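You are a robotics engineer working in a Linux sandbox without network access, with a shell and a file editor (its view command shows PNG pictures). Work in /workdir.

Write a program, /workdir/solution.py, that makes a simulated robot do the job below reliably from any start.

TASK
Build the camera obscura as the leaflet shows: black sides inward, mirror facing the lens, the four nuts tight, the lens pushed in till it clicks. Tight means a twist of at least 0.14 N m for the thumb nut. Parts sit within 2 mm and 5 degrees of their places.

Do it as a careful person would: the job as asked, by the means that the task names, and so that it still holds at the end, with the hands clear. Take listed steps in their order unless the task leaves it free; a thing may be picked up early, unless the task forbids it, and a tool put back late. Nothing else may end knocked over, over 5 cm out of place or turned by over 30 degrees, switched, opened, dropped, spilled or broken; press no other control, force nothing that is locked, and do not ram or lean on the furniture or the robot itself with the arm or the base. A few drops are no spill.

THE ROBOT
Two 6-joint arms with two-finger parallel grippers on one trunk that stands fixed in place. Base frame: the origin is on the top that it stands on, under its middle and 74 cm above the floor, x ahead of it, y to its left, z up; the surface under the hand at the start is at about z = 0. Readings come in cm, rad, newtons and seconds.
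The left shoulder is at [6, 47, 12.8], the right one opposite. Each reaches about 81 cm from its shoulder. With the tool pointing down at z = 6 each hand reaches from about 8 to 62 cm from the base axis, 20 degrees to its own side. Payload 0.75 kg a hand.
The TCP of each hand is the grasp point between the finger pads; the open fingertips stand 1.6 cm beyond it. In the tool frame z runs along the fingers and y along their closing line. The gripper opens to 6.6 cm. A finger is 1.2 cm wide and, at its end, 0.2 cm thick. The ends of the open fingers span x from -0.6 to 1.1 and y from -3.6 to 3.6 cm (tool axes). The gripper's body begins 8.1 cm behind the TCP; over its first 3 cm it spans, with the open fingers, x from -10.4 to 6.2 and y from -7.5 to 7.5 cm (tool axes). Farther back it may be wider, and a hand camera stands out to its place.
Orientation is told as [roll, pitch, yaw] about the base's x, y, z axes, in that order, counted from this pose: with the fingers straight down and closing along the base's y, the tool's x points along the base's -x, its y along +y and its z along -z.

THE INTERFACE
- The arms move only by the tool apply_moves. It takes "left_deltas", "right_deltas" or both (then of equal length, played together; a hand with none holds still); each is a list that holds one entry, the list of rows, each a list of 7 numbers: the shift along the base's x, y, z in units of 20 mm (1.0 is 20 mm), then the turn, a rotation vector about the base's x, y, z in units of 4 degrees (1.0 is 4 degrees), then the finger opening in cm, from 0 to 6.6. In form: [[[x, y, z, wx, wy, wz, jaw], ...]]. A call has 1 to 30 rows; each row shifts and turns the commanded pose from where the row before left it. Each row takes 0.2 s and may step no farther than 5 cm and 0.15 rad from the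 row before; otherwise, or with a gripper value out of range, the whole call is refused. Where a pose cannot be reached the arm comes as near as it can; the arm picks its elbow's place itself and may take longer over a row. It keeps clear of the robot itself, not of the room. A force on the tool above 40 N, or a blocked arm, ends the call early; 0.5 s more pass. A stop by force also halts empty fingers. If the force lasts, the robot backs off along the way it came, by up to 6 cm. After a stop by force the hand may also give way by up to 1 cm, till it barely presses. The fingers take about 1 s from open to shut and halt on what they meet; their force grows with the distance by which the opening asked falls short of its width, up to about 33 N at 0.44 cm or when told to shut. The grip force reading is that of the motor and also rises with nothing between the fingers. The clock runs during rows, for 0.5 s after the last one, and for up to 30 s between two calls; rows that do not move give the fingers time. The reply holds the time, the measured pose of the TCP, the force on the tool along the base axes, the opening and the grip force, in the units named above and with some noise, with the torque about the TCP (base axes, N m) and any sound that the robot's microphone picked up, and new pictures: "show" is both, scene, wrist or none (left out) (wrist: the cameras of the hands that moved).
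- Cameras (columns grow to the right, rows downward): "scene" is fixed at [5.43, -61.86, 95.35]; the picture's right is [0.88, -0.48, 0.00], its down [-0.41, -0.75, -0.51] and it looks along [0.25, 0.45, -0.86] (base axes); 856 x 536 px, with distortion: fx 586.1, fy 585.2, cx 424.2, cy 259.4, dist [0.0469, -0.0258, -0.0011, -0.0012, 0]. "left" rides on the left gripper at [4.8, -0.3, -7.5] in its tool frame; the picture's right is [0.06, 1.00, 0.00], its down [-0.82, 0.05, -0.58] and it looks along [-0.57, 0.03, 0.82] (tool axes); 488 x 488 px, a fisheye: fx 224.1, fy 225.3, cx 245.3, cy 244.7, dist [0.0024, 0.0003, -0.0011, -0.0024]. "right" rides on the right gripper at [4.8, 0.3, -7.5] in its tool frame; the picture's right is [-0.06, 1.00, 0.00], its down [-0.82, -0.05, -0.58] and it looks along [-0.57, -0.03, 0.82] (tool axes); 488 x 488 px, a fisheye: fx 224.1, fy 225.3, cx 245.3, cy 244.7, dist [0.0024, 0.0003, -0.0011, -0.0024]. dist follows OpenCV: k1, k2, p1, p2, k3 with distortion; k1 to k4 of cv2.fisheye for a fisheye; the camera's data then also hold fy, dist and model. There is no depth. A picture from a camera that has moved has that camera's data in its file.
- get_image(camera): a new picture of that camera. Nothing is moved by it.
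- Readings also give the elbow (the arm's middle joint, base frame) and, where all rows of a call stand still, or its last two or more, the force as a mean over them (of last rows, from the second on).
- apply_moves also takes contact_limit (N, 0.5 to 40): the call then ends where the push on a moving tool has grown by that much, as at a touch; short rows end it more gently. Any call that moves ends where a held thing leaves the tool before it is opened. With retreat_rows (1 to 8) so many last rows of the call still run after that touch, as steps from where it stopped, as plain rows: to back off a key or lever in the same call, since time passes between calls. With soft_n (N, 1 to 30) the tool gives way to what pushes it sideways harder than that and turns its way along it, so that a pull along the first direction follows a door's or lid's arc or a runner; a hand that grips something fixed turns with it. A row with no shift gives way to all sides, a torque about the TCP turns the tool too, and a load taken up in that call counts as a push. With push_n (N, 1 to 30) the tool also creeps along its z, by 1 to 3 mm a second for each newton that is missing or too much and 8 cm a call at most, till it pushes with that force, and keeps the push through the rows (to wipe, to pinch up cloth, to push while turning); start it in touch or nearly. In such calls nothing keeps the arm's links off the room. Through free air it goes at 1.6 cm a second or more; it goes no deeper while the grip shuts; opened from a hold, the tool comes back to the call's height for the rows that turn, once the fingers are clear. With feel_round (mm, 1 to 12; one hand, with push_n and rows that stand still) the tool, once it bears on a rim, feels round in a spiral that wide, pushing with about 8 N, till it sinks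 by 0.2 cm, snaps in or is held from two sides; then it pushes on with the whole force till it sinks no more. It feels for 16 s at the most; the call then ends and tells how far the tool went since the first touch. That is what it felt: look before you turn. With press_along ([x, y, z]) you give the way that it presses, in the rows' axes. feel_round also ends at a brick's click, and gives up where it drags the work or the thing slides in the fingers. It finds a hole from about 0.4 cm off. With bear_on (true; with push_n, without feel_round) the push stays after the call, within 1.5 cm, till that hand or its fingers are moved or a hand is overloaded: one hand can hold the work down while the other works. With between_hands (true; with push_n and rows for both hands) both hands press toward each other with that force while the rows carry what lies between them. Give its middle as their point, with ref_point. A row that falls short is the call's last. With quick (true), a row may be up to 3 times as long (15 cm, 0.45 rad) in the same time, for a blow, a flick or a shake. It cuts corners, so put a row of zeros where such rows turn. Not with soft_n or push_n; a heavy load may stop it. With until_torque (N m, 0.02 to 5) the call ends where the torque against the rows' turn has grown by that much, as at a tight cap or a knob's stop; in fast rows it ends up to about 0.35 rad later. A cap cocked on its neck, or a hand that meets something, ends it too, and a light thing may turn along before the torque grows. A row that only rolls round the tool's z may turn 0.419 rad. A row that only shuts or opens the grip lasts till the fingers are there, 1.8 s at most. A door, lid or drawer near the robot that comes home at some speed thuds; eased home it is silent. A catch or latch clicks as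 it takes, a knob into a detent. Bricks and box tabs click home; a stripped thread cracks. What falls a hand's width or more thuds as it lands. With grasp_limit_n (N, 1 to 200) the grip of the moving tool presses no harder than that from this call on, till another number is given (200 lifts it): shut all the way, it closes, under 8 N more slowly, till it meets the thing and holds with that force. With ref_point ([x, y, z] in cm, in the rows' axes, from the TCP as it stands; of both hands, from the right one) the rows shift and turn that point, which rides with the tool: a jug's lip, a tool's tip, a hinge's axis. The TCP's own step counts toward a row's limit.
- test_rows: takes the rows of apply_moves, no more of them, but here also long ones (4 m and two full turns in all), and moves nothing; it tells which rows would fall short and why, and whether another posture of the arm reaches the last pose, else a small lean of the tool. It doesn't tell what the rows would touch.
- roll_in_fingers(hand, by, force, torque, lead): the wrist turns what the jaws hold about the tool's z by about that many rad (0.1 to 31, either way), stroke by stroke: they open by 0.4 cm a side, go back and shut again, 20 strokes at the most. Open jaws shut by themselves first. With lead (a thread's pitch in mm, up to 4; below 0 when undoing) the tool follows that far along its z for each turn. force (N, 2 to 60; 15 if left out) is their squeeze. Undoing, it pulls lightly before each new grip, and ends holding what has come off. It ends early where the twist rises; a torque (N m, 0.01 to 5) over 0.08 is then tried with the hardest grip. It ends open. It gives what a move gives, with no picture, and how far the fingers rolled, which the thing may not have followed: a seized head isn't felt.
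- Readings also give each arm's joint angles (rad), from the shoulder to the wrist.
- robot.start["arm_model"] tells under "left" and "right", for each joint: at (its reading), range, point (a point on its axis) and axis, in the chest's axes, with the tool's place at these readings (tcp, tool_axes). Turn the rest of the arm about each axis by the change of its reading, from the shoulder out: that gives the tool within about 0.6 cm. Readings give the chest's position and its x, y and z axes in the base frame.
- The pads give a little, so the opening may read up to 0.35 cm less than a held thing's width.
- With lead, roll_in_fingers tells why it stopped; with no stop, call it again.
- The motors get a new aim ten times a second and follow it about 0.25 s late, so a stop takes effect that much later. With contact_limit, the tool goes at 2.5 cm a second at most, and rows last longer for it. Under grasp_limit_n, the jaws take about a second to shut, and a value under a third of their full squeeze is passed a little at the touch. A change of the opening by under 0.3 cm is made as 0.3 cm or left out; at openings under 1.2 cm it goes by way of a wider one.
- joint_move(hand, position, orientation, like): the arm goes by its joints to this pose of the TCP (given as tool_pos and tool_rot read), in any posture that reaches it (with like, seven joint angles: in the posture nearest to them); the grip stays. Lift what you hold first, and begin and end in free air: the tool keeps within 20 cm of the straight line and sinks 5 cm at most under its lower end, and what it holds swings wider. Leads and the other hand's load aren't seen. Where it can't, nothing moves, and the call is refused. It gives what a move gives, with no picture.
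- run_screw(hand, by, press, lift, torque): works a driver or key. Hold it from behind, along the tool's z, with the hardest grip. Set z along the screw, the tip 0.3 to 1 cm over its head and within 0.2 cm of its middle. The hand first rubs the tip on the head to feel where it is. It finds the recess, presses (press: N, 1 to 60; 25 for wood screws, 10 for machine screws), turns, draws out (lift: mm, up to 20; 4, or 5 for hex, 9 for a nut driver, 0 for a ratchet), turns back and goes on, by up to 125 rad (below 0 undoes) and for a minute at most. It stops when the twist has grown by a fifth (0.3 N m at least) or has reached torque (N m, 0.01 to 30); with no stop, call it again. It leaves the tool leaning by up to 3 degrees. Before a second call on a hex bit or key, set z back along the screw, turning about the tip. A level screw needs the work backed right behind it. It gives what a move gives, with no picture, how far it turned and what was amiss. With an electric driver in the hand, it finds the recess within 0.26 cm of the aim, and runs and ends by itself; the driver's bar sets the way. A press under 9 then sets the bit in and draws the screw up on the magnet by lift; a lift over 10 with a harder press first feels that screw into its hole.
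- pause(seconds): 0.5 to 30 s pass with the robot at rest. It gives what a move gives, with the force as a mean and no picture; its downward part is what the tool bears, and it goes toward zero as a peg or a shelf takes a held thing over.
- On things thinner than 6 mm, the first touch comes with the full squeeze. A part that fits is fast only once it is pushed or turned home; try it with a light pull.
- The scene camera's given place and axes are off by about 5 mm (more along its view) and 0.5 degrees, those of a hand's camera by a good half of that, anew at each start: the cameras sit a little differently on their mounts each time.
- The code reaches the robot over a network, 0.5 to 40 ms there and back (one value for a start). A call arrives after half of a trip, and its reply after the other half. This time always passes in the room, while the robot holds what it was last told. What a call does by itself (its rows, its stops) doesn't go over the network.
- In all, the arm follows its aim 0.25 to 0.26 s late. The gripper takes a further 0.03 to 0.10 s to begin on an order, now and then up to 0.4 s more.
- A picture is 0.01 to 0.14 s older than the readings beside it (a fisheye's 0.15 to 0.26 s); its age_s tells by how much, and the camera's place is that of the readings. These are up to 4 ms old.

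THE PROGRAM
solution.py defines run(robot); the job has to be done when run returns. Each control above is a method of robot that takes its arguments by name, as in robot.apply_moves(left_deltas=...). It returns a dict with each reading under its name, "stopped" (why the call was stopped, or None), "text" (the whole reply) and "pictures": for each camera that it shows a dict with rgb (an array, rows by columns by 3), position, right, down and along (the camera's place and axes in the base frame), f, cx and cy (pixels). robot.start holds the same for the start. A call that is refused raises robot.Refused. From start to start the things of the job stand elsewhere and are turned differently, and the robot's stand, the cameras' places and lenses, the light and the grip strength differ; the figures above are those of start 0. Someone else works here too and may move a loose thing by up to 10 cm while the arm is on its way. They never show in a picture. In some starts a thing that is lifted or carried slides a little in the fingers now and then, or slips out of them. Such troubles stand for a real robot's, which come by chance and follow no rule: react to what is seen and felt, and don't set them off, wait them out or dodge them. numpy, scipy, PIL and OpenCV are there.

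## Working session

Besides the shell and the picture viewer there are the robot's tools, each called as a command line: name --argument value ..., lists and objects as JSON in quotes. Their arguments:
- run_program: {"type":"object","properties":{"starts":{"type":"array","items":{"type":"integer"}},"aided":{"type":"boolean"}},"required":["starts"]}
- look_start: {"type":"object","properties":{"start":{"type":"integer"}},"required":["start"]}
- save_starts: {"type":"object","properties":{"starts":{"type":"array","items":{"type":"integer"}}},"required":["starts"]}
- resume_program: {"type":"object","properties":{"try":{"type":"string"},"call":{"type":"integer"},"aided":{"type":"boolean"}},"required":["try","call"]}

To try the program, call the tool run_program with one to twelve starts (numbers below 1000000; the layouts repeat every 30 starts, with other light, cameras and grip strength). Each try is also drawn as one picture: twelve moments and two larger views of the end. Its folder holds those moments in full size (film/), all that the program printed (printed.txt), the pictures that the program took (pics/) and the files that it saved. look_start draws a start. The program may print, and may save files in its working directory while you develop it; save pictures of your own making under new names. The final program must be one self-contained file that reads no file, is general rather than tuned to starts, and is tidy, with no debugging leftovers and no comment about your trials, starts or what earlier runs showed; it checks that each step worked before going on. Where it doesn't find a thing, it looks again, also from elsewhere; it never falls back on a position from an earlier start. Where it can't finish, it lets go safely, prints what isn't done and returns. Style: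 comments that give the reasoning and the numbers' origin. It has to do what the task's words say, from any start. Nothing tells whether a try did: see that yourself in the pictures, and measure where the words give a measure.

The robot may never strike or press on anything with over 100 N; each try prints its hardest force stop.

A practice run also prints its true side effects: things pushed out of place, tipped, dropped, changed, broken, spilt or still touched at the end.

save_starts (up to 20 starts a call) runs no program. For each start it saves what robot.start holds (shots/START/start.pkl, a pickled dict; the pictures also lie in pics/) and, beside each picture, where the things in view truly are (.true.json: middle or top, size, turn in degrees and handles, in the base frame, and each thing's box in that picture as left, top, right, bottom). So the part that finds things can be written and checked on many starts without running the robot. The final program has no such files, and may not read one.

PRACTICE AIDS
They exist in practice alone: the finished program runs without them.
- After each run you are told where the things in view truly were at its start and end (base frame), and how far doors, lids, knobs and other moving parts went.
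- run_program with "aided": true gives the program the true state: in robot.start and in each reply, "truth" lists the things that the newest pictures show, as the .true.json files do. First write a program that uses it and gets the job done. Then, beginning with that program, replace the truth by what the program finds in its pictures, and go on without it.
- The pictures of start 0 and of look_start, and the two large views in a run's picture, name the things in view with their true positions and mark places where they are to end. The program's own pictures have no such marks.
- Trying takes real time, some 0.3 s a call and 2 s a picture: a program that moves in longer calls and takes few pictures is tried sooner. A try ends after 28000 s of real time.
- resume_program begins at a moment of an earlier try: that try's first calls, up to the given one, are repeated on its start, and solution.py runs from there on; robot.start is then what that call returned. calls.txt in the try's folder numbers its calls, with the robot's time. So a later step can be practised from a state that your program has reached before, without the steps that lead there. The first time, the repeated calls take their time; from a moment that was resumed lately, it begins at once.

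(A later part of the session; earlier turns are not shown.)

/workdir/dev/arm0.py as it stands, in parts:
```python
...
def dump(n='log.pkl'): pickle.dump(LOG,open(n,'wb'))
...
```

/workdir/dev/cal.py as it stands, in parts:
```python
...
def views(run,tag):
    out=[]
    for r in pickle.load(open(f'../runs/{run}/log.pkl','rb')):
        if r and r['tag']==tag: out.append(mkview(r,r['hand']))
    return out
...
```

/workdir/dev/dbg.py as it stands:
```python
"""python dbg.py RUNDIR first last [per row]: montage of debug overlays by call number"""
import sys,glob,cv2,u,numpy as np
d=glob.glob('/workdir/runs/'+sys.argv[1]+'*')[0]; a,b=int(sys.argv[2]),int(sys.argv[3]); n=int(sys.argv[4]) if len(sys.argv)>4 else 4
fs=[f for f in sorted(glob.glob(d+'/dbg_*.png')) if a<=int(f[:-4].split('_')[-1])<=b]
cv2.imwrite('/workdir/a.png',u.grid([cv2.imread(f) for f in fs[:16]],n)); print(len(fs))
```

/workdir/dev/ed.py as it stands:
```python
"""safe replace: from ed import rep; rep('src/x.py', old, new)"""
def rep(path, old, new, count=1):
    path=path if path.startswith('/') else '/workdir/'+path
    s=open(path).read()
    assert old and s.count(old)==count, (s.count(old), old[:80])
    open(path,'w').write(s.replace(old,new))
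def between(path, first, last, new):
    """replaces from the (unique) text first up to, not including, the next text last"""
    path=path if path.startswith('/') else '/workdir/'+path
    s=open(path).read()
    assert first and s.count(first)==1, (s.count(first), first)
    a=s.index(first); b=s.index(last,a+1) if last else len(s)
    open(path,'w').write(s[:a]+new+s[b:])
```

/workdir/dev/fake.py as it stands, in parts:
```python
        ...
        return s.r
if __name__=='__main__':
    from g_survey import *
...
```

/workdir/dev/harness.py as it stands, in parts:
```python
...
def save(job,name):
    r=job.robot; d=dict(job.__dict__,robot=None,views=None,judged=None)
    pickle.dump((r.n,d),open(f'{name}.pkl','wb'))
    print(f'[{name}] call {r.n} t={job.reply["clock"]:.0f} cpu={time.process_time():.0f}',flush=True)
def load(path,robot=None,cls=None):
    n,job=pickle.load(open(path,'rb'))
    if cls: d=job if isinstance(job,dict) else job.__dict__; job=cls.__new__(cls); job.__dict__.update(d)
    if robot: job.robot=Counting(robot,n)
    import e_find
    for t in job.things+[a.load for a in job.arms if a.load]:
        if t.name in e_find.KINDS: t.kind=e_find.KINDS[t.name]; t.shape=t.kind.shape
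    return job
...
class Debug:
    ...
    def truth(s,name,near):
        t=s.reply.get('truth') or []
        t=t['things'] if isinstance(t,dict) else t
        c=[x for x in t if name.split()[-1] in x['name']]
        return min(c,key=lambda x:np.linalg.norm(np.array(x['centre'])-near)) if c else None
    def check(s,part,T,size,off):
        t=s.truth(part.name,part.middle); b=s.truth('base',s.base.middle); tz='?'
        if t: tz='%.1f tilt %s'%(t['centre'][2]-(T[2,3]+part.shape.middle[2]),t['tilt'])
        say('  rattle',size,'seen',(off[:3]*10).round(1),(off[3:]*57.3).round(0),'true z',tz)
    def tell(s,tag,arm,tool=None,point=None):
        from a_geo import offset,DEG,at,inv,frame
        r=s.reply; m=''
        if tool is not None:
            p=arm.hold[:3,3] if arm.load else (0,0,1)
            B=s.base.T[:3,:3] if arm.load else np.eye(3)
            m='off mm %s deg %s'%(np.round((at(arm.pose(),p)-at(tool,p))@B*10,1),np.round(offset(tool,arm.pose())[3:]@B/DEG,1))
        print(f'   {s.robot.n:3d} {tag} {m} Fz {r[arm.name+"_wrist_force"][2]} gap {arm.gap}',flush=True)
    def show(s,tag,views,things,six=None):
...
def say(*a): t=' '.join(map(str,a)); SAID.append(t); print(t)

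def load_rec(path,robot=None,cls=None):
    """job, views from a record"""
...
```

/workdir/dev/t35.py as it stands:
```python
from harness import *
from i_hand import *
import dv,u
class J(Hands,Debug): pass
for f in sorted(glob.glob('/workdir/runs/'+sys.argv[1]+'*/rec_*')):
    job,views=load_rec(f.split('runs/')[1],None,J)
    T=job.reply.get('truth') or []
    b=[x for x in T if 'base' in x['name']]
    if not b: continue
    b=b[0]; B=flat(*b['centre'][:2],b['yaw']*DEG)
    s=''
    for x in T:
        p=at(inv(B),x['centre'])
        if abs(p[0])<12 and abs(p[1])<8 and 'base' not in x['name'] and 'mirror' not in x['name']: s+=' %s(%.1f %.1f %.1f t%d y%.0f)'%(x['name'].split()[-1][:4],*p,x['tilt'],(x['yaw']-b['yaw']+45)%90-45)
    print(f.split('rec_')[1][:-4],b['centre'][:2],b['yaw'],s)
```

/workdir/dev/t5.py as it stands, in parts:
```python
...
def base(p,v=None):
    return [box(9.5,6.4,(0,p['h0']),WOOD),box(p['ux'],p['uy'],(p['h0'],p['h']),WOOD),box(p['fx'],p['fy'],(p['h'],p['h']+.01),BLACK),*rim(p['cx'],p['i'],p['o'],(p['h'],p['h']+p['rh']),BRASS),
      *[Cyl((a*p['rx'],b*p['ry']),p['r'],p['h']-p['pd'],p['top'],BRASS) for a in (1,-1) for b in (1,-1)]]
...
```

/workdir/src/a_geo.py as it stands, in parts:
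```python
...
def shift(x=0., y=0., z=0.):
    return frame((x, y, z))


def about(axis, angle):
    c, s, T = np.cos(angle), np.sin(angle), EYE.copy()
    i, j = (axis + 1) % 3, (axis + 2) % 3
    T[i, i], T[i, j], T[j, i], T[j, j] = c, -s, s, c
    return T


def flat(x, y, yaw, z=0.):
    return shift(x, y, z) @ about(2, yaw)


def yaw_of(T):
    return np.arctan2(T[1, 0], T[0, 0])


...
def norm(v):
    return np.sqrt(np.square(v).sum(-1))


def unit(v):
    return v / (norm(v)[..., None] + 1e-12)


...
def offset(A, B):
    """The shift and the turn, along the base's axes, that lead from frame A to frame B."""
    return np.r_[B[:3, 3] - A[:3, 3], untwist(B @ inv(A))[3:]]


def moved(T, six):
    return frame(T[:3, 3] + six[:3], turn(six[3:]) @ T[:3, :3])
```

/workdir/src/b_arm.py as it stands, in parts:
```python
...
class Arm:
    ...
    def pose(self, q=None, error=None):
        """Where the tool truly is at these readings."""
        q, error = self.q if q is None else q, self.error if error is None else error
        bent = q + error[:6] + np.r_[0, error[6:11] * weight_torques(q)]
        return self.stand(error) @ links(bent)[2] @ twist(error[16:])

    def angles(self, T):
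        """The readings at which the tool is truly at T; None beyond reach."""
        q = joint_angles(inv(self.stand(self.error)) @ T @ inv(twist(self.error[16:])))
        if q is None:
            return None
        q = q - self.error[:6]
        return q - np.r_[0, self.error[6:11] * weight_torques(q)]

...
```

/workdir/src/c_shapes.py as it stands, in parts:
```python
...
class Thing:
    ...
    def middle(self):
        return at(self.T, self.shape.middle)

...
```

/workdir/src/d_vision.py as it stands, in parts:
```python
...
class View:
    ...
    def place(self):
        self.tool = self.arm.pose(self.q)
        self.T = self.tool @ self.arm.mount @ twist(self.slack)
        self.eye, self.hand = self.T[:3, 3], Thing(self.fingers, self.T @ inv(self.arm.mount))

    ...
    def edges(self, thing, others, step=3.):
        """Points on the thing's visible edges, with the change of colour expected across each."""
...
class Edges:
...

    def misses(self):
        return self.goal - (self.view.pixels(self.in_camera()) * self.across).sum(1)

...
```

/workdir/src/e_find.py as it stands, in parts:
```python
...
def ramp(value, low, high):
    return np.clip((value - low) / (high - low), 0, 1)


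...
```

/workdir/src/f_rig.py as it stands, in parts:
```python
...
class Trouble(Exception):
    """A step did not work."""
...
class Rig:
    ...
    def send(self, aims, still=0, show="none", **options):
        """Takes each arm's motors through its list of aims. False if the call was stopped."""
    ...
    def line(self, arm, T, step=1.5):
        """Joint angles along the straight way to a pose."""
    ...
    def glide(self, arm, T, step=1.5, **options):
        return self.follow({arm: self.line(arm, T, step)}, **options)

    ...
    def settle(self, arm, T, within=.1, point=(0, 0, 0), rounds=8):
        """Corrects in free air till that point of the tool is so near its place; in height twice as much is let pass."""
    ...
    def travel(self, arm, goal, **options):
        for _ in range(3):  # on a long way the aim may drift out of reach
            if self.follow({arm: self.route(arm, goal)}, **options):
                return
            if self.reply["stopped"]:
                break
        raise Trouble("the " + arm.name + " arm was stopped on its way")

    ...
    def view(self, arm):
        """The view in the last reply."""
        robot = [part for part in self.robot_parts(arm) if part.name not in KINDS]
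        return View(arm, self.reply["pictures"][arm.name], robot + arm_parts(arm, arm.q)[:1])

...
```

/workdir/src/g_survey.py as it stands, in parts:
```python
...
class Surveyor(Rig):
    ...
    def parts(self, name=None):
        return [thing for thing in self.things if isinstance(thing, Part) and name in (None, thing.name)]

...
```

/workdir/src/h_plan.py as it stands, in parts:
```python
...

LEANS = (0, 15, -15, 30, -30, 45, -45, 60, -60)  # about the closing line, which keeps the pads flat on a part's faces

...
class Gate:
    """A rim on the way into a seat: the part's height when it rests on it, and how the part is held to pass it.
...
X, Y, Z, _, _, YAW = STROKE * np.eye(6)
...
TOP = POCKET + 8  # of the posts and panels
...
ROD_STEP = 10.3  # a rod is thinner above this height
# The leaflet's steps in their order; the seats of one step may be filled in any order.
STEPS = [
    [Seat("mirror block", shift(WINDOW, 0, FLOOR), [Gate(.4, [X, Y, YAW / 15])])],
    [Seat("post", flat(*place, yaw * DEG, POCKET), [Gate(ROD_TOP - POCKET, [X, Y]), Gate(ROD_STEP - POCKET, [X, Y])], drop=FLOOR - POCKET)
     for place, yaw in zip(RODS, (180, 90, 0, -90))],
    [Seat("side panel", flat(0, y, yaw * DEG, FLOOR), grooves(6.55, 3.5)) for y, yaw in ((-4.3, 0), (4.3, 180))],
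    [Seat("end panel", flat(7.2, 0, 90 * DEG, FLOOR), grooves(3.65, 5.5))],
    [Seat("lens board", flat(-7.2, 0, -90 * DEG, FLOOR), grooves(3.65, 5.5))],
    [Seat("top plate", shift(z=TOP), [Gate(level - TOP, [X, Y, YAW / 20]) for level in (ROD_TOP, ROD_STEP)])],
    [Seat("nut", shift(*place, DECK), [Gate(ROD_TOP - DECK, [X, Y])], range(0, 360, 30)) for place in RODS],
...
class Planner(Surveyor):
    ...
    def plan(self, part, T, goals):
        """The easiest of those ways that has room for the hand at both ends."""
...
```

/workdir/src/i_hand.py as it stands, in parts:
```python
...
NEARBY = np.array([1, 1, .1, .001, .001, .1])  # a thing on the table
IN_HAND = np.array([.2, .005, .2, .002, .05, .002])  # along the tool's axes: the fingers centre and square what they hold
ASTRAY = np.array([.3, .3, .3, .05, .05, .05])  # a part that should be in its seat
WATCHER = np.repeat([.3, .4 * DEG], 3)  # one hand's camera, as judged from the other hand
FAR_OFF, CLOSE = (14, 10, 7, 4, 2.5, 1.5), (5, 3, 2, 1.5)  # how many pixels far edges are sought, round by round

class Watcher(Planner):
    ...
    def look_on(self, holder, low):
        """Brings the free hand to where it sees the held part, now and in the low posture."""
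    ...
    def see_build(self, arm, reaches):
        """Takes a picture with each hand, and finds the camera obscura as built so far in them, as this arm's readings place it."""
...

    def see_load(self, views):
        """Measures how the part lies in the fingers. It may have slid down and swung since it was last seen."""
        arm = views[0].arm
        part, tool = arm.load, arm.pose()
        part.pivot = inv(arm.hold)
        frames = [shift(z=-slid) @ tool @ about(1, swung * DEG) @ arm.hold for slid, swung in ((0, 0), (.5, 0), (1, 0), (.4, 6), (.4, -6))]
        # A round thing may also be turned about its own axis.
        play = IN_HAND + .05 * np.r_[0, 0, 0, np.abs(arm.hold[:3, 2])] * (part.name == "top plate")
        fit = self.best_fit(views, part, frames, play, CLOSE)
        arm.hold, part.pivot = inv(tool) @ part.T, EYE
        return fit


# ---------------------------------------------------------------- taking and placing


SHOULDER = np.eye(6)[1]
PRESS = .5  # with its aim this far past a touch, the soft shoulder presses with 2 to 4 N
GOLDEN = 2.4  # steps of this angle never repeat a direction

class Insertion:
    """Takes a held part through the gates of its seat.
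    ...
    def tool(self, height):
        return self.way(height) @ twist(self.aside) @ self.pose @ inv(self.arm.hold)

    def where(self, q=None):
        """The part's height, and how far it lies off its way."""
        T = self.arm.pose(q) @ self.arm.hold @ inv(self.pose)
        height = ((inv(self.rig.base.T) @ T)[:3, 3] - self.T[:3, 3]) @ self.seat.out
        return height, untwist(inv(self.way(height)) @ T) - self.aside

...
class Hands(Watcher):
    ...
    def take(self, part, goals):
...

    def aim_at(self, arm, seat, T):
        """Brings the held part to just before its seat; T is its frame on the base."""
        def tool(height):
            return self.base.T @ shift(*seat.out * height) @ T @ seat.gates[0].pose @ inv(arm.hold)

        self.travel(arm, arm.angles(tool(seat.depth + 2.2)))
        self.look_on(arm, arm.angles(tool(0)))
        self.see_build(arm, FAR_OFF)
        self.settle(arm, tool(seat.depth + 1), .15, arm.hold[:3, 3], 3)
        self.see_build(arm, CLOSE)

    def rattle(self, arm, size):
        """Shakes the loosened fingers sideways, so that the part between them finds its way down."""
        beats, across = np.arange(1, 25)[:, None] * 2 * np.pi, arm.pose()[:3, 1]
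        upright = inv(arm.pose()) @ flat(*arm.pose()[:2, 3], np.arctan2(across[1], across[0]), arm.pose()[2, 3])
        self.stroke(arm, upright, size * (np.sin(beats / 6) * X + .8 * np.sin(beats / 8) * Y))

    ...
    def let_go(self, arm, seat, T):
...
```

```bash
cd /workdir; python - <<'E'
import sys; sys.path.insert(0,'dev')
from ed import *
rep('src/d_vision.py','''    def misses(self):
''','''    def votes(self, frames):
        """For each of these frames of the thing: how many of the points would then lie on an edge of the picture."""
        to_camera = inv(self.view.T) @ frames
        points = self.points @ to_camera[:, :3, :3].transpose(0, 2, 1) + to_camera[:, None, :3, 3]
        pixels = self.view.pixels(points.astype(np.float32)).astype(np.float32)
        colour = cv2.GaussianBlur(self.view.rgb / self.view.white, (0, 0), .9)
        slope = sum(cv2.remap(np.gradient(colour, axis=1 - k), pixels, None, cv2.INTER_LINEAR) * self.across[:, k, None] for k in range(2))
        answer = np.maximum((slope * unit(self.change)).sum(2) * self.strong, .6 * norm(slope))
        return (answer ** 2 / (answer ** 2 + .03 ** 2)).sum(1)

    def misses(self):
''')
E
cat > dev/t36.py <<'E'
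from harness import *
from i_hand import *
import dv,u
class J(Hands,Debug): pass
GRID=np.stack(np.meshgrid(np.arange(-.45,.46,.075),np.arange(-.3,1.4,.075),np.arange(-12,12.1,1.5)*DEG,indexing='ij'),-1).reshape(-1,3)
def hough(job,views,arm,W=(1,1)):
    part=arm.load; tool=arm.pose(); part.T=tool@arm.hold
    y=tool[:3,1]; pads=flat(*at(tool,(0,0,1))[:2],np.arctan2(y[1],y[0])-np.pi/2,at(tool,(0,0,1))[2])
    fr=pads@np.array([shift(a,0,-d)@about(1,s) for a,d,s in GRID])@(inv(pads)@part.T)
    E=[v.edges(part,job.things,4) for v in views]
    V=[e.votes(fr) if e else np.zeros(len(fr)) for e in E]
    return fr,V,[len(e.points) if e else 0 for e in E]
if __name__=='__main__':
  out=[]
  for f in sorted(sum([glob.glob('/workdir/runs/%s*/rec_*build*'%r) for r in sys.argv[1:]],[])):
    try: job,views=load_rec(f.split('runs/')[1],None,J)
    except Exception as e: continue
    arm=views[0].arm
    if not arm.load or len(views)<2: continue
    part=arm.load; part.T=arm.pose()@arm.hold
    T=job.reply.get('truth') or []
    b=[x for x in T if 'base' in x['name']]; t=job.truth(part.name,part.middle)
    if not b or not t: continue
    B=flat(*b[0]['centre'][:2],b[0]['yaw']*DEG)
    for v in views: v.place()
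    true=at(inv(B),t['centre'])
    if true[2]<part.shape.middle[2]+(2.2 if 'mirror' in part.name else 9.4): continue
    t0=time.time()
    fr,V,N=hough(job,views,arm)
    rel=(inv(job.base.T)@fr)[:,:3]@np.r_[part.shape.middle,1]-true
    k0=norm(GRID).argmin(); s=f.split('runs/')[1].replace('_start','s').replace('/rec_',' ')[:-10]+' '+part.name[:4]+' n%s'%N+' none %s'%(rel[k0]*10).round().astype(int)
    for v in (V[1],V[0]+V[1]):
        k=v.argmax(); s+=' | %s g%s %.0f/%.0f'%((rel[k]*10).round().astype(int),(GRID[k]*[10,10,57.3]).round().astype(int),v[k],v[k0])
    print(s,'t%d'%t['tilt'],'%.1f'%(time.time()-t0),flush=True)
    out.append((f,part.name,N,rel,V))
  pickle.dump(out,open('/tmp/hough.pkl','wb'))
E
cd dev; ls -d ../runs/0[34]* | while read d; do echo -n "$(basename $d):$(ls $d | grep -c 'rec.*build') "; done; echo; python t36.py 031 032 033 035 039 047 049 2>&1 | tail -70
```

```text
030_start21:0 030_start24:0 031_start21:0 031_start24:0 032_start24:19 032_start6:0 033_start24:0 034_start24:0 035_start24:8 036_start24:1 037_start24:1 038_start24:1 039_start24:18 040_start24:0 041_start24:0 042_start24:3 043_start24:3 044_start24:6 045_start24:0 046_start24:7 047_start24:18 048_start24:0 049_start24:9 
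039s24 0076 post n[119, 72] none [-1 -1  0] | [ 4 -1 -1] g[-4  1  2] 51/42 | [ 1 -1  1] g[-1 -1  3] 129/117 t1 0.2
039s24 0079 post n[119, 83] none [-1 -1 -1] | [ 3 -1 -1] g[-4  0 -2] 63/56 | [ 0 -1  2] g[-1 -2  0] 142/131 t1 0.2
039s24 0144 post n[171, 0] none [ 0 -1  1] | [ 0 -1  4] g[ -4  -3 -12] 0/0 | [ 0 -1  1] g[0 0 0] 119/119 t3 0.2
039s24 0147 post n[171, 14] none [ 0 -1  0] | [ 3 -1  0] g[-4  0 -5] 10/9 | [ 0 -1  0] g[0 0 0] 121/121 t0 0.2
039s24 0187 post n[125, 158] none [0 0 0] | [-2  0  3] g[-1 -2  0] 122/107 | [-2  0  3] g[-1 -2  0] 207/181 t3 0.2
039s24 0191 post n[125, 180] none [0 0 0] | [-2  0  2] g[-2 -2  0] 140/123 | [-2  0  2] g[-1 -2  0] 229/201 t0 0.2
039s24 0230 post n[225, 91] none [0 0 0] | [-2  0  1] g[-1 -1  2] 58/51 | [0 0 1] g[-1 -1 -2] 212/194 t2 0.2
039s24 0233 post n[225, 87] none [ 0  0 -1] | [-2  0  2] g[-1 -2  0] 58/53 | [0 0 0] g[ 0 -1  0] 219/196 t1 0.2
039s24 0368 side n[101, 64] none [ 0 -2  0] | [-3 -2  0] g[ 3 -1  0] 53/51 | [ 0 -2  0] g[ 0 -1  0] 126/125 t2 0.1
039s24 0372 side n[101, 63] none [ 0 -2  0] | [-3 -2  0] g[3 0 0] 51/49 | [ 0 -2 -1] g[0 1 0] 124/124 t4 0.1
039s24 0384 side n[101, 64] none [-4 -1 -1] | [-3 -1  0] g[ 4 -1 11] 47/33 | [-1 -1  1] g[ 2 -1 11] 117/80 t7 0.1
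047s24 0077 post n[158, 62] none [-1  0  0] | [ 5  0 -1] g[-4  1 -6] 46/41 | [1 0 1] g[-1 -1  2] 134/104 t0 0.2
047s24 0079 post n[158, 75] none [0 0 0] | [4 0 0] g[-4  0 -2] 56/51 | [1 0 1] g[-1 -1  2] 146/118 t0 0.2
047s24 0110 post n[155, 134] none [0 0 0] | [-2  0  2] g[-2 -1  0] 104/85 | [-1  0  2] g[-1 -1  0] 220/171 t1 0.2
047s24 0113 post n[155, 165] none [0 0 0] | [-2  0  2] g[-2 -1  0] 129/102 | [-1  0  2] g[-1 -1  0] 245/188 t0 0.2
047s24 0145 post n[164, 118] none [0 0 0] | [ 4  0 -4] g[ 4  4 -2] 70/51 | [0 0 1] g[ 0 -1  0] 168/149 t1 0.2
047s24 0147 post n[164, 116] none [0 0 0] | [  4   0 -12] g[ 5 12  3] 70/61 | [0 0 1] g[ 0 -1  0] 177/160 t0 0.2
047s24 0176 post n[230, 91] none [1 0 0] | [0 0 1] g[-2 -1 -3] 63/56 | [0 0 1] g[-1 -1  0] 241/238 t1 0.3
047s24 0180 post n[230, 84] none [1 0 0] | [-1  0  0] g[-3 -1 -2] 60/55 | [0 0 0] g[-1 -1  0] 239/237 t0 0.2
047s24 0211 side n[127, 58] none [ 1 -1 -1] | [ 0 -1  1] g[ 0 -2 -2] 48/46 | [ 0 -1  0] g[ 1 -1  0] 164/161 t5 0.1
047s24 0214 side n[127, 61] none [ 0 -1 -1] | [ 0 -1  1] g[ 1 -1  0] 51/49 | [ 0 -1  1] g[ 1 -1  0] 171/165 t4 0.1
049s24 0211 side n[123, 121] none [ 1  0 -2] | [-1  0  0] g[ 2 -2  0] 113/83 | [0 0 0] g[ 1 -2  0] 229/195 t5 0.2
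049s24 0214 side n[123, 120] none [ 0 -1 -2] | [-1 -1  0] g[ 2 -1  0] 112/89 | [-1 -1  0] g[ 1 -1  0] 227/201 t3 0.2
049s24 0245 side n[109, 82] none [-1 -1  3] | [-2 -1  1] g[2 2 2] 73/63 | [-1 -1  1] g[1 2 2] 152/140 t4 0.1
049s24 0249 side n[109, 99] none [-1  0  3] | [-2  0  1] g[2 2 2] 92/82 | [-1  0  1] g[1 2 2] 169/157 t5 0.2
049s24 0282 end  n[123, 76] none [ 0 -2  6] | [0 2 2] g[-3  5  2] 72/20 | [0 1 2] g[-3  5  0] 166/103 t8 0.2
049s24 0284 end  n[123, 81] none [ 0 -1  6] | [0 2 1] g[-3  5  2] 74/42 | [0 2 1] g[-3  5  2] 164/123 t5 0.2
049s24 0290 end  n[118, 80] none [ 0 -3  5] | [0 2 0] g[-4  5  3] 74/27 | [0 2 0] g[-3  5  5] 168/117 t3 0.1
```

```bash
cd /workdir; python - <<'E'
import sys; sys.path.insert(0,'dev')
from ed import *
between('src/i_hand.py','    def see_load(self','# ---------------------------------------------------------------- taking','''    def see_load(self, views):
        """Measures whether the part has slid or swung between the pads since it was last seen. Gives how far."""
        arm = views[0].arm
        part, tool = arm.load, arm.pose()
        pads = flat(*at(tool, PADS)[:2], yaw_of(tool @ about(2, np.pi / 2)) - np.pi / 2, at(tool, PADS)[2])
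        frames = pads @ SLIDES @ (inv(pads) @ part.T)
        found = [edges for view in views for edges in [view.edges(part, self.things, 4)] if edges]
        if not found:
            return 0
        way = offset(part.T, frames[sum(edges.votes(frames) for edges in found).argmax()])
        far = norm(at(moved(part.T, way), part.shape.skin) - at(part.T, part.shape.skin)).max()
        # The pictures tell it to about 2 mm, no better than the grasp itself was known. So small changes count half.
        part.T = moved(part.T, way * (.5 + .5 * ramp(far, .2, .4)))
        arm.hold = inv(tool) @ part.T
        self.show("load %.2f" % far, views, [part], way)  # dev
        return far


''')
between('src/i_hand.py','IN_HAND =','ASTRAY','')
rep('src/i_hand.py','''FAR_OFF, CLOSE =''','''# How a part may have moved between the pads: aside, down, and swung about the closing line.
SLIDES = np.array([shift(aside, 0, -down) @ about(1, swing * DEG) for aside in np.arange(-.6, .61, .075)
                   for down in np.arange(-.3, 1.4, .075) for swing in np.arange(-12, 13, 1.5)])
FAR_OFF, CLOSE =''')
rep('src/h_plan.py','''LEANS = (0,''','''PADS = (0, 0, 1)  # the point of the tool that is brought to a part
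LEANS = (0,''')
between('src/i_hand.py','    def aim_at(self','    def rattle(','''    def insert(self, arm, seat, T):
        """Brings the held part into its seat; T is its frame on the base."""
        def tool(height):
            return self.base.T @ shift(*seat.out * height) @ T @ seat.gates[0].pose @ inv(arm.hold)

        self.travel(arm, arm.angles(tool(seat.depth + 2.5)))
        self.look_on(arm, arm.angles(tool(0)))
        for _ in range(4):
            self.see_load(self.see_build(arm, FAR_OFF)[0])
            for _ in range(3):
                self.settle(arm, tool(seat.depth + 1), .15, arm.hold[:3, 3], 3)
                if self.see_load(self.see_build(arm, CLOSE)[0]) < .3:
                    break
            insertion = Insertion(self, arm, seat, T)
            done = insertion.run()
            self.say(arm.load.name[:4], arm.name[0], "%.0f" % (np.arccos(-arm.pose()[2, 2]) / DEG), done, insertion.log, "h %.2f" % insertion.where()[0])  # dev
            if done:
                return
            self.glide(arm, tool(seat.depth + 2), .7, free=False)
        raise Trouble("the " + arm.load.name + " does not go into its seat")

''')
rep('src/h_plan.py','''[Gate(level - TOP, [X, Y, YAW / 20]) for level in (ROD_TOP, ROD_STEP)])],''','''[  # askew, so that it meets the rods one by one
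        *[Gate(ROD_TOP - TOP + rise, [X, Y, YAW / 20], ASKEW) for rise in (.46, -.16)], Gate(ROD_STEP - TOP, [X, Y, YAW / 20])])],''')
rep('src/h_plan.py','''# The leaflet's steps''','''ASKEW = about(1, -2.5 * DEG) @ about(0, 2 * DEG)
# The leaflet's steps''')
rep('dev/harness.py','''    def tell(s,''','''    def say(s,*a): say(*a,'#%d'%s.robot.n)
    def tell(s,''')
rep('dev/harness.py',"""say('  rattle',size,'seen',(off[:3]*10).round(1),(off[3:]*57.3).round(0),'true z',tz)""","""say('  r',size,(off[:3]*10).round().astype(int),(off[3:]*57.3).round().astype(int),'true',tz)""")
E
cat > solution.py <<'E'
import os; os.environ['OPENBLAS_NUM_THREADS']='1'
import sys; sys.path.insert(0,'/workdir/dev')
from harness import *
from i_hand import *
class J(Hands,Debug): pass
@quiet
def run(robot):
    job=load('/workdir/runs/047_start24/step1.pkl',robot,J)
    job.send({job.left:[]},1,'scene'); say([x['centre'][2] for x in job.reply['truth'] if 'post' in x['name']])
    for n,step in list(enumerate(STEPS))[2:6]:
        seats=list(step)
        while seats:
            goals=job.goals(seats)
            part=min([p for p in job.parts(seats[0].name) if p not in job.built],key=lambda p:job.plan(p,p.T,goals)[0])
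            arm,goal=job.take(part,goals); seat=goal.seat
            T=min(seat.frames,key=lambda F:norm(offset(job.base.T@F,goal.T)[3:]))
            job.insert(arm,seat,T)
            job.let_go(arm,seat,T)
            part.T=job.base.T@T; job.built.append(part); seats.remove(seat)
        save(job,'step%d'%n)
E
cd src && python -c "import i_hand"; cd ..; cp solution.py dev/stub_main.py; cd dev; python - <<'E'
from dv import *
for s in range(30):
    b=[t for t in truth(s) if 'base' in t.name][0]
    print(s,'(%.0f,%.0f,%.0f)'%(*b.T[:2,3],yaw_of(b.T)/DEG),end='; ')
E
```

```text
0 (25,-8,-3); 1 (27,-12,-77); 2 (32,-1,-163); 3 (19,-2,-87); 4 (24,15,-135); 5 (30,14,-87); 6 (21,22,61); 7 (30,-14,-16); 8 (21,-7,-89); 9 (35,-13,-13); 10 (37,-1,-97); 11 (26,4,-9); 12 (25,-6,-78); 13 (16,-11,-6); 14 (34,10,-81); 15 (38,-11,-84); 16 (34,-3,-88); 17 (32,-9,-93); 18 (20,9,1); 19 (33,-1,-98); 20 (35,-8,-83); 21 (17,4,94); 22 (16,1,0); 23 (25,-13,-177); 24 (18,-9,-102); 25 (31,-0,-88); 26 (36,-4,-82); 27 (29,-8,-108); 28 (42,2,81); 29 (34,-10,-102); 
```

resume_program --try "047_start24" --call 196 --aided true

```text
start 24: the program ran to its end; ended at 809 s after 189 calls; force stops 0; side effects: obscura board is still touched; picture: runs/050_start24/film.png
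truly, at the start (base frame, cm): camera base middle [17.8, -8.7, 5.5], turned -102.0 degrees; mirror block middle [27.6, -45.2, 3.1], turned -94.0 degrees; grooved post middle [26.8, 5.2, 4.0], turned 148.0 degrees; grooved post middle [36.1, -16.0, 4.0], turned 80.0 degrees; grooved post middle [13.9, 19.2, 4.0], turned -11.0 degrees; grooved post middle [35.9, 9.7, 4.0], turned -45.0 degrees; side panel middle [7.9, 9.7, 4.6], turned -60.0 degrees; side panel middle [18.5, 13.3, 4.6], turned -90.0 degrees; end panel middle [26.6, 17.8, 4.6], turned -88.0 degrees; lens board middle [6.7, 29.8, 4.6], turned -56.0 degrees; top plate middle [21.8, -31.9, 1.4], turned -165.0 degrees; frosted screen middle [-4.3, -29.0, 0.7], turned -68.0 degrees; viewing hood middle [22.8, -59.9, 2.8], turned -81.0 degrees; thumb nut middle [37.3, -22.9, 0.6], turned 71.0 degrees; thumb nut middle [-1.7, -21.6, 0.6], turned 85.0 degrees; thumb nut middle [30.9, -19.6, 0.6], turned -100.0 degrees
truly, at the end (base frame, cm): camera base middle [17.9, -8.6, 5.5], turned -101.0 degrees; mirror block middle [17.5, -10.5, 4.9], turned -101.0 degrees; grooved post middle [23.5, -2.4, 5.4], turned 171.0 degrees; grooved post middle [20.7, -16.5, 5.4], turned 80.0 degrees; grooved post middle [12.2, -14.8, 5.4], turned -11.0 degrees; grooved post middle [15.1, -0.7, 5.4], turned -103.0 degrees; side panel middle [22.1, -9.4, 5.6], turned 78.0 degrees; side panel middle [13.6, -7.8, 5.6], turned -101.0 degrees; end panel middle [16.4, -15.6, 5.6], turned -11.0 degrees; lens board middle [19.2, -1.5, 15.9], turned 168.0 degrees; top plate middle [21.8, -31.9, 1.4], turned -165.0 degrees; frosted screen middle [-4.3, -29.0, 0.7], turned -68.0 degrees; viewing hood middle [22.8, -59.9, 2.8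], turned -81.0 degrees; thumb nut middle [3.1, -9.7, 0.6], turned 68.0 degrees; thumb nut middle [37.3, -22.9, 0.6], turned 71.0 degrees; thumb nut middle [-1.7, -21.6, 0.6], turned 85.0 degrees
Traceback (most recent call last):
  File "/workdir/dev/harness.py", line 71, in run
    try: f(robot)
         ~^^^^^^^
  File "solution.py", line 17, in run
    job.insert(arm,seat,T)
    ~~~~~~~~~~^^^^^^^^^^^^
  File "/workdir/src/i_hand.py", line 251, in insert
    raise Trouble("the " + arm.load.name + " does not go into its seat")
f_rig.Trouble: the lens board does not go into its seat

[5.4, 5.4, 5.8, 5.4]
side l 17 True  7.84 7.18 6.91 6.34 h 0.61 #230
  r 0 [ 0  0 -1] [2 1 0] true 0.0 tilt 0
side r 16 True  7.32 6.71 h -0.05 #265
  r 0 [2 0 0] [1 1 0] true 0.0 tilt 0
end  r 46 True  7.42 6.76 h 0.53 #298
  r 0 [1 0 0] [-1  0  0] true 0.0 tilt 0
lens l 18 False  7.73 7.54 7.26 7.13 6.85 h 5.36 #338
lens l 61 False  7.37 7.69 h 7.69 #356
lens l 59 False  7.55 6.79 h 4.50 #368
lens l 56 False  7.35 6.61 h 3.44 #384
```

```bash
cd /workdir; awk '/\[step3\]/,0' runs/050_start24/log.txt | cut -c1-130 | head -70; cd dev; python t35.py 050 | tail -14 | cut -c1-230; python dbg.py 050 305 345 4
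```

```text
[step3] call 302 t=664 cpu=8
   304 lens b 0.43 mm [0.1 0.2 0.1] deg [-0.  -0.   0.1]
  take lens board left cost 0.2 lean 15
   306 lens b 0.41 mm [-0.  -0.4  0.5] deg [-0.  -0.   0.2]
   312 at grasp off mm [-0.5 -0.3  0.2] deg [-0.1 -0.   0.1] Fz 1.8 gap 2.42
   313 shut off mm [-0.1  0.1  0.1] deg [-0.1 -0.   0.1] Fz 6.9 gap 0.28
   320 build 0.64 mm [2. 1. 0.] deg [-0.  -0.   0.2]
   320 load 0.15 mm [0.  0.  1.5] deg [0. 0. 0.]
   322 build 0.64 mm [-0.1 -0.1 -0. ] deg [-0.   0.  -0.1]
   322 load 0.00 mm [0. 0. 0.] deg [ 0.  0. -0.]
   323    hover h 8.21 [ 0.1  0.2  0.  -0.1  0.  -0.2]  Fz 1.5 gap 0.28
   324   gate 7.9 feel h 7.73 off mm [-2.8  1.8  0. ] deg [ 0.3  0.3 -0.1] Fz 5.7 gap 0.28
   325   gate 7.9 feel h 7.54 off mm [-3.9  3.7  0. ] deg [ 0.8  0.5 -0.2] Fz 8.0 gap 0.28
   326    hover h 7.73 [-3.6 -1.9  0.  -0.3  0.5 -0. ]  Fz -0.4 gap 0.28
   327    hover h 7.57 [-3.2 -2.9  0.  -0.1  0.4  0.4]  Fz 2.1 gap 0.28
   328    hover h 7.54 [-3.2 -3.1  0.  -0.1  0.4  0.3]  Fz 3.8 gap 0.28
   329    hover h 7.55 [-3.3 -3.   0.  -0.1  0.5  0.2]  Fz 5.7 gap 0.28
   330   gate 7.3 feel h 7.26 off mm [-5.5  7.8 -0. ] deg [1.1 0.  0.5] Fz 8.9 gap 0.28
   331    hover h 7.30 [-3.3 -6.3  0.  -0.8  0.5 -0. ]  Fz -2.4 gap 0.28
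   332    hover h 7.34 [-3.4 -4.9  0.  -0.6  0.4 -0.2]  Fz -2.0 gap 0.32
   333    hover h 7.33 [-3.1 -4.7  0.  -0.6  0.3 -0.2]  Fz 1.1 gap 0.32
   334    hover h 7.34 [-3.1 -4.8  0.  -0.6  0.3 -0.2]  Fz 0.2 gap 0.32
   335   gate 7.3 feel h 7.13 off mm [-7.   7.7 -0. ] deg [ 0.9  0.6 -0.1] Fz 10.5 gap 0.28
   336   gate 7.3 feel h 6.85 off mm [-9.3 12.1 -0. ] deg [1.4 0.9 0.1] Fz 4.8 gap 0.28
   337    slide 5.34 h 6.32 off mm [-6.3 12.2  0. ] deg [ 1.6 -0.4  0.8] Fz 6.9 gap 0.28
   338    slide 3.84 h 5.36 off mm [-7.1 22.5  0. ] deg [ 2.9 -0.9  0.9] Fz 17.9 gap 0.28
lens l 18 False  7.73 7.54 7.26 7.13 6.85 h 5.36 #338
   340 build 0.64 mm [0.  0.2 0.2] deg [-0. -0.  0.]
   340 load 2.24 mm [-19.3   3.9   3.1] deg [ 2.4 11.8 -0. ]
   344 build 0.62 mm [ 0.3 -0.1  0.5] deg [-0.  -0.  -0.1]
   344 load 1.41 mm [-10.    2.    2.2] deg [ 2.4 11.8 -0. ]
   346 build 0.67 mm [-0.2 -0.   0.1] deg [-0. -0. -0.]
   346 load 1.31 mm [-9.8  2.1  0.8] deg [ 2.5 11.7 -0. ]
   349 build 0.63 mm [-0.2 -1.4 -0.2] deg [-0.  -0.  -0.3]
   349 load 0.37 mm [-2.4  0.5 -1. ] deg [0.6 2.9 0. ]
   350    hover h 8.34 [-0.3 -0.8  0.  -0.3  0.  -0.3]  Fz 2.2 gap 0.28
   351   gate 7.9 feel h 7.37 off mm [-1.7  2.8  0. ] deg [ 0.1  0.9 -0.2] Fz 1.5 gap 0.28
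   352    hover h 7.94 [-2.5 -0.6  0.  -0.4  0.2  0.2]  Fz -1.8 gap 0.28
   353    hover h 7.90 [-2.   0.2  0.  -0.1  0.2 -0.1]  Fz 3.5 gap 0.28
   354    hover h 7.91 [-2.1  0.4  0.  -0.   0.3 -0. ]  Fz 4.0 gap 0.28
   355    hover h 7.91 [-2.1  0.3  0.  -0.1  0.3 -0.1]  Fz 3.8 gap 0.28
   356   gate 7.3 feel h 7.69 off mm [ 0.9  6.3 -0. ] deg [ 1.5 -0.1 -0. ] Fz 7.3 gap 0.28
lens l 61 False  7.37 7.69 h 7.69 #356
   358 build 0.63 mm [-0.2 -0.2 -0.1] deg [ 0.  -0.   0.1]
   358 load 0.57 mm [-4.8  1.  -0.3] deg [ 0.9  4.4 -0. ]
   360 build 0.63 mm [-0.1  0.  -0.1] deg [-0.  -0.  -0.1]
   360 load 0.19 mm [-1.6  0.3 -0.1] deg [ 0.3  1.5 -0. ]
   361    hover h 8.30 [ 0.5 -0.6  0.  -0.1  0.2  0.1]  Fz 2.5 gap 0.28
   362   gate 7.9 feel h 7.55 off mm [-3.2  1.7  0. ] deg [0.4 1.  0.3] Fz 1.9 gap 0.28
   363    hover h 7.90 [-0.5 -2.1  0.   0.   0.3 -0. ]  Fz -2.1 gap 0.28
   364    hover h 7.91 [-0.6 -0.6  0.  -0.3  0.3 -0.2]  Fz 1.7 gap 0.28
   365   gate 7.3 feel h 6.79 off mm [-2.3  2.  -0. ] deg [ 0.5  1.  -0.2] Fz 0.8 gap 0.28
   366    slide 5.28 h 5.64 off mm [-0.5  1.7  0. ] deg [ 0.2 -0.1  0.1] Fz -3.4 gap 0.28
   stop: None ["left hand out of reach, approached as far as the arm can: row 3 (row 3: the arm would meet the robot's body; short
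   367    slide 3.78 h 4.54 off mm [-1.5  1.1  0. ] deg [ 0.1 -0.1  0.4] Fz 2.9 gap 0.28
   stop: None ["left hand out of reach, approached as far as the arm can: row 1 (row 1: the arm would meet the robot's body; short
   368    slide 2.28 h 4.50 off mm [-1.5  0.9  0. ] deg [ 0.1 -0.1  0.2] Fz 2.9 gap 0.28
lens l 59 False  7.55 6.79 h 4.50 #368
   370 build 0.63 mm [ 0.3 -0.1 -0.1] deg [-0. -0. -0.]
   370 load 0.50 mm [ 1.  -0.2 -1.8] deg [-0.6 -2.9 -0. ]
   373 build 0.63 mm [ 0.1  0.  -0.1] deg [-0. -0. -0.]
   373 load 0.20 mm [-0.9  0.2  0.7] deg [ 0.3  1.5 -0. ]
   374    hover h 7.98 [ 1.8  0.1  0.   0.1 -0.4 -0.3]  Fz 2.5 gap 0.28
   375    hover h 8.34 [-1.8  0.3  0.  -0.1  0.3 -0.1]  Fz -3.4 gap 0.28
   376    hover h 8.41 [-0.3  0.6  0.  -0.2  0.3 -0.2]  Fz -2.2 gap 0.28
   377   gate 7.9 feel h 7.35 off mm [-0.   1.2  0. ] deg [0.3 1.1 0.1] Fz 3.5 gap 0.28
   378    hover h 7.69 [-1.3 -0.7  0.   0.1 -0.2  0.1]  Fz -2.4 gap 0.28
   379    hover h 7.35 [-0.7 -0.5  0.   0.3 -0.1  0.3]  Fz 0.2 gap 0.28
   380    hover h 7.51 [-0.2 -0.8  0.  -0.3 -0.3 -0.1]  Fz -4.4 gap 0.28
   381   gate 7.3 feel h 6.61 off mm [-1.1  0.6  0. ] deg [-0.6  0.8  0.2] Fz 1.5 gap 0.28
0300_build [17.9, -8.5] -101.0  post(-7.2 4.3 5.4 t0 y-1) post(7.2 4.3 5.4 t0 y1) post(7.3 -4.4 5.4 t0 y0) post(-7.2 -4.3 5.4 t0 y-1) pane(0.1 4.3 5.6 t0 y0) pane(-0.1 -4.4 5.6 t0 y0) pane(7.3 -0.2 5.6 t0 y0)
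0300_seated [17.9, -8.5] -101.0  post(-7.2 4.3 5.4 t0 y-1) post(7.2 4.3 5.4 t0 y1) post(7.3 -4.4 5.4 t0 y0) post(-7.2 -4.3 5.4 t0 y-1) pane(0.1 4.3 5.6 t0 y0) pane(-0.1 -4.4 5.6 t0 y0) pane(7.3 -0.2 5.6 t0 y0)
0314_shut [17.9, -8.6] -101.0  post(-7.2 4.3 5.4 t0 y1) post(7.2 4.3 5.4 t0 y1) post(7.2 -4.4 5.4 t0 y0) post(-7.3 -4.3 5.4 t0 y0) pane(-0.0 4.3 5.6 t0 y0) pane(-0.1 -4.4 5.6 t0 y0) pane(7.2 -0.1 5.6 t0 y0)
0316_lifted [17.9, -8.6] -101.0  post(-7.2 4.3 5.4 t0 y1) post(7.2 4.3 5.4 t0 y1) post(7.2 -4.4 5.4 t0 y0) post(-7.3 -4.3 5.4 t0 y0) pane(-0.0 4.3 5.6 t0 y0) pane(-0.1 -4.4 5.6 t0 y0) pane(7.2 -0.1 5.6 t0 y0)
0320_build [17.9, -8.6] -101.0  post(-7.2 4.3 5.4 t0 y1) post(7.2 4.3 5.4 t0 y1) post(7.2 -4.4 5.4 t0 y0) post(-7.3 -4.3 5.4 t0 y0) pane(-0.0 4.3 5.6 t0 y0) pane(-0.1 -4.4 5.6 t0 y0) pane(7.2 -0.1 5.6 t0 y0) boar(-7.5 -0.3 15.1 t8
0322_build [17.9, -8.6] -101.0  post(-7.2 4.3 5.4 t0 y1) post(7.2 4.3 5.4 t0 y1) post(7.2 -4.4 5.4 t0 y0) post(-7.3 -4.3 5.4 t0 y0) pane(-0.0 4.3 5.6 t0 y0) pane(-0.1 -4.4 5.6 t0 y0) pane(7.2 -0.1 5.6 t0 y0) boar(-7.7 -0.2 14.5 t9
0340_build [17.9, -8.6] -101.0  post(-7.3 4.3 5.4 t0 y-1) post(7.2 4.3 5.4 t0 y1) post(7.2 -4.4 5.4 t0 y0) post(-7.2 -4.4 5.4 t0 y0) pane(-0.0 4.3 5.6 t0 y0) pane(-0.1 -4.4 5.6 t0 y0) pane(7.2 -0.1 5.6 t0 y0) boar(-7.8 -1.6 16.3 t
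0344_build [17.9, -8.6] -101.0  post(-7.3 4.3 5.4 t0 y-1) post(7.2 4.3 5.4 t0 y1) post(7.2 -4.4 5.4 t0 y0) post(-7.2 -4.4 5.4 t0 y0) pane(-0.0 4.3 5.6 t0 y0) pane(-0.1 -4.4 5.6 t0 y0) pane(7.2 -0.1 5.6 t0 y0) boar(-7.9 -0.4 14.6 t
0346_build [17.9, -8.6] -101.0  post(-7.3 4.3 5.4 t0 y-1) post(7.2 4.3 5.4 t0 y1) post(7.2 -4.4 5.4 t0 y0) post(-7.2 -4.4 5.4 t0 y0) pane(-0.0 4.3 5.6 t0 y0) pane(-0.1 -4.4 5.6 t0 y0) pane(7.2 -0.1 5.6 t0 y0) boar(-7.7 -0.4 14.3 t
0349_build [17.9, -8.6] -101.0  post(-7.3 4.3 5.4 t0 y-1) post(7.2 4.3 5.4 t0 y1) post(7.2 -4.4 5.4 t0 y0) post(-7.2 -4.4 5.4 t0 y0) pane(-0.0 4.3 5.6 t0 y0) pane(-0.1 -4.4 5.6 t0 y0) pane(7.2 -0.1 5.6 t0 y0) boar(-7.8 -0.2 14.5 t
0358_build [17.9, -8.6] -101.0  post(-7.3 4.3 5.4 t0 y-1) post(7.2 4.3 5.4 t0 y1) post(7.2 -4.4 5.4 t0 y0) post(-7.2 -4.3 5.4 t0 y-2) pane(-0.0 4.3 5.6 t0 y0) pane(-0.1 -4.4 5.6 t0 y0) pane(7.2 -0.1 5.6 t0 y0) boar(-7.5 -0.1 15.7 
0360_build [17.9, -8.6] -101.0  post(-7.3 4.3 5.4 t0 y-1) post(7.2 4.3 5.4 t0 y1) post(7.2 -4.4 5.4 t0 y0) post(-7.2 -4.3 5.4 t0 y-2) pane(-0.0 4.3 5.6 t0 y0) pane(-0.1 -4.4 5.6 t0 y0) pane(7.2 -0.1 5.6 t0 y0) boar(-7.5 -0.1 14.4 
0370_build [17.9, -8.6] -101.0  post(-7.2 4.3 5.4 t0 y2) post(7.2 4.3 5.4 t0 y1) post(7.2 -4.4 5.4 t0 y0) post(-7.2 -4.3 5.4 t0 y-2) pane(-0.0 4.3 5.6 t0 y-1) pane(-0.1 -4.4 5.6 t0 y0) pane(7.2 -0.1 5.6 t0 y0) boar(-7.4 -0.4 15.7 
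0373_build [17.9, -8.6] -101.0  post(-7.2 4.3 5.4 t0 y2) post(7.2 4.3 5.4 t0 y1) post(7.2 -4.4 5.4 t0 y0) post(-7.2 -4.3 5.4 t0 y-2) pane(-0.0 4.3 5.6 t0 y-1) pane(-0.1 -4.4 5.6 t0 y0) pane(7.2 -0.1 5.6 t0 y0) boar(-7.5 -0.0 14.6 
17
```

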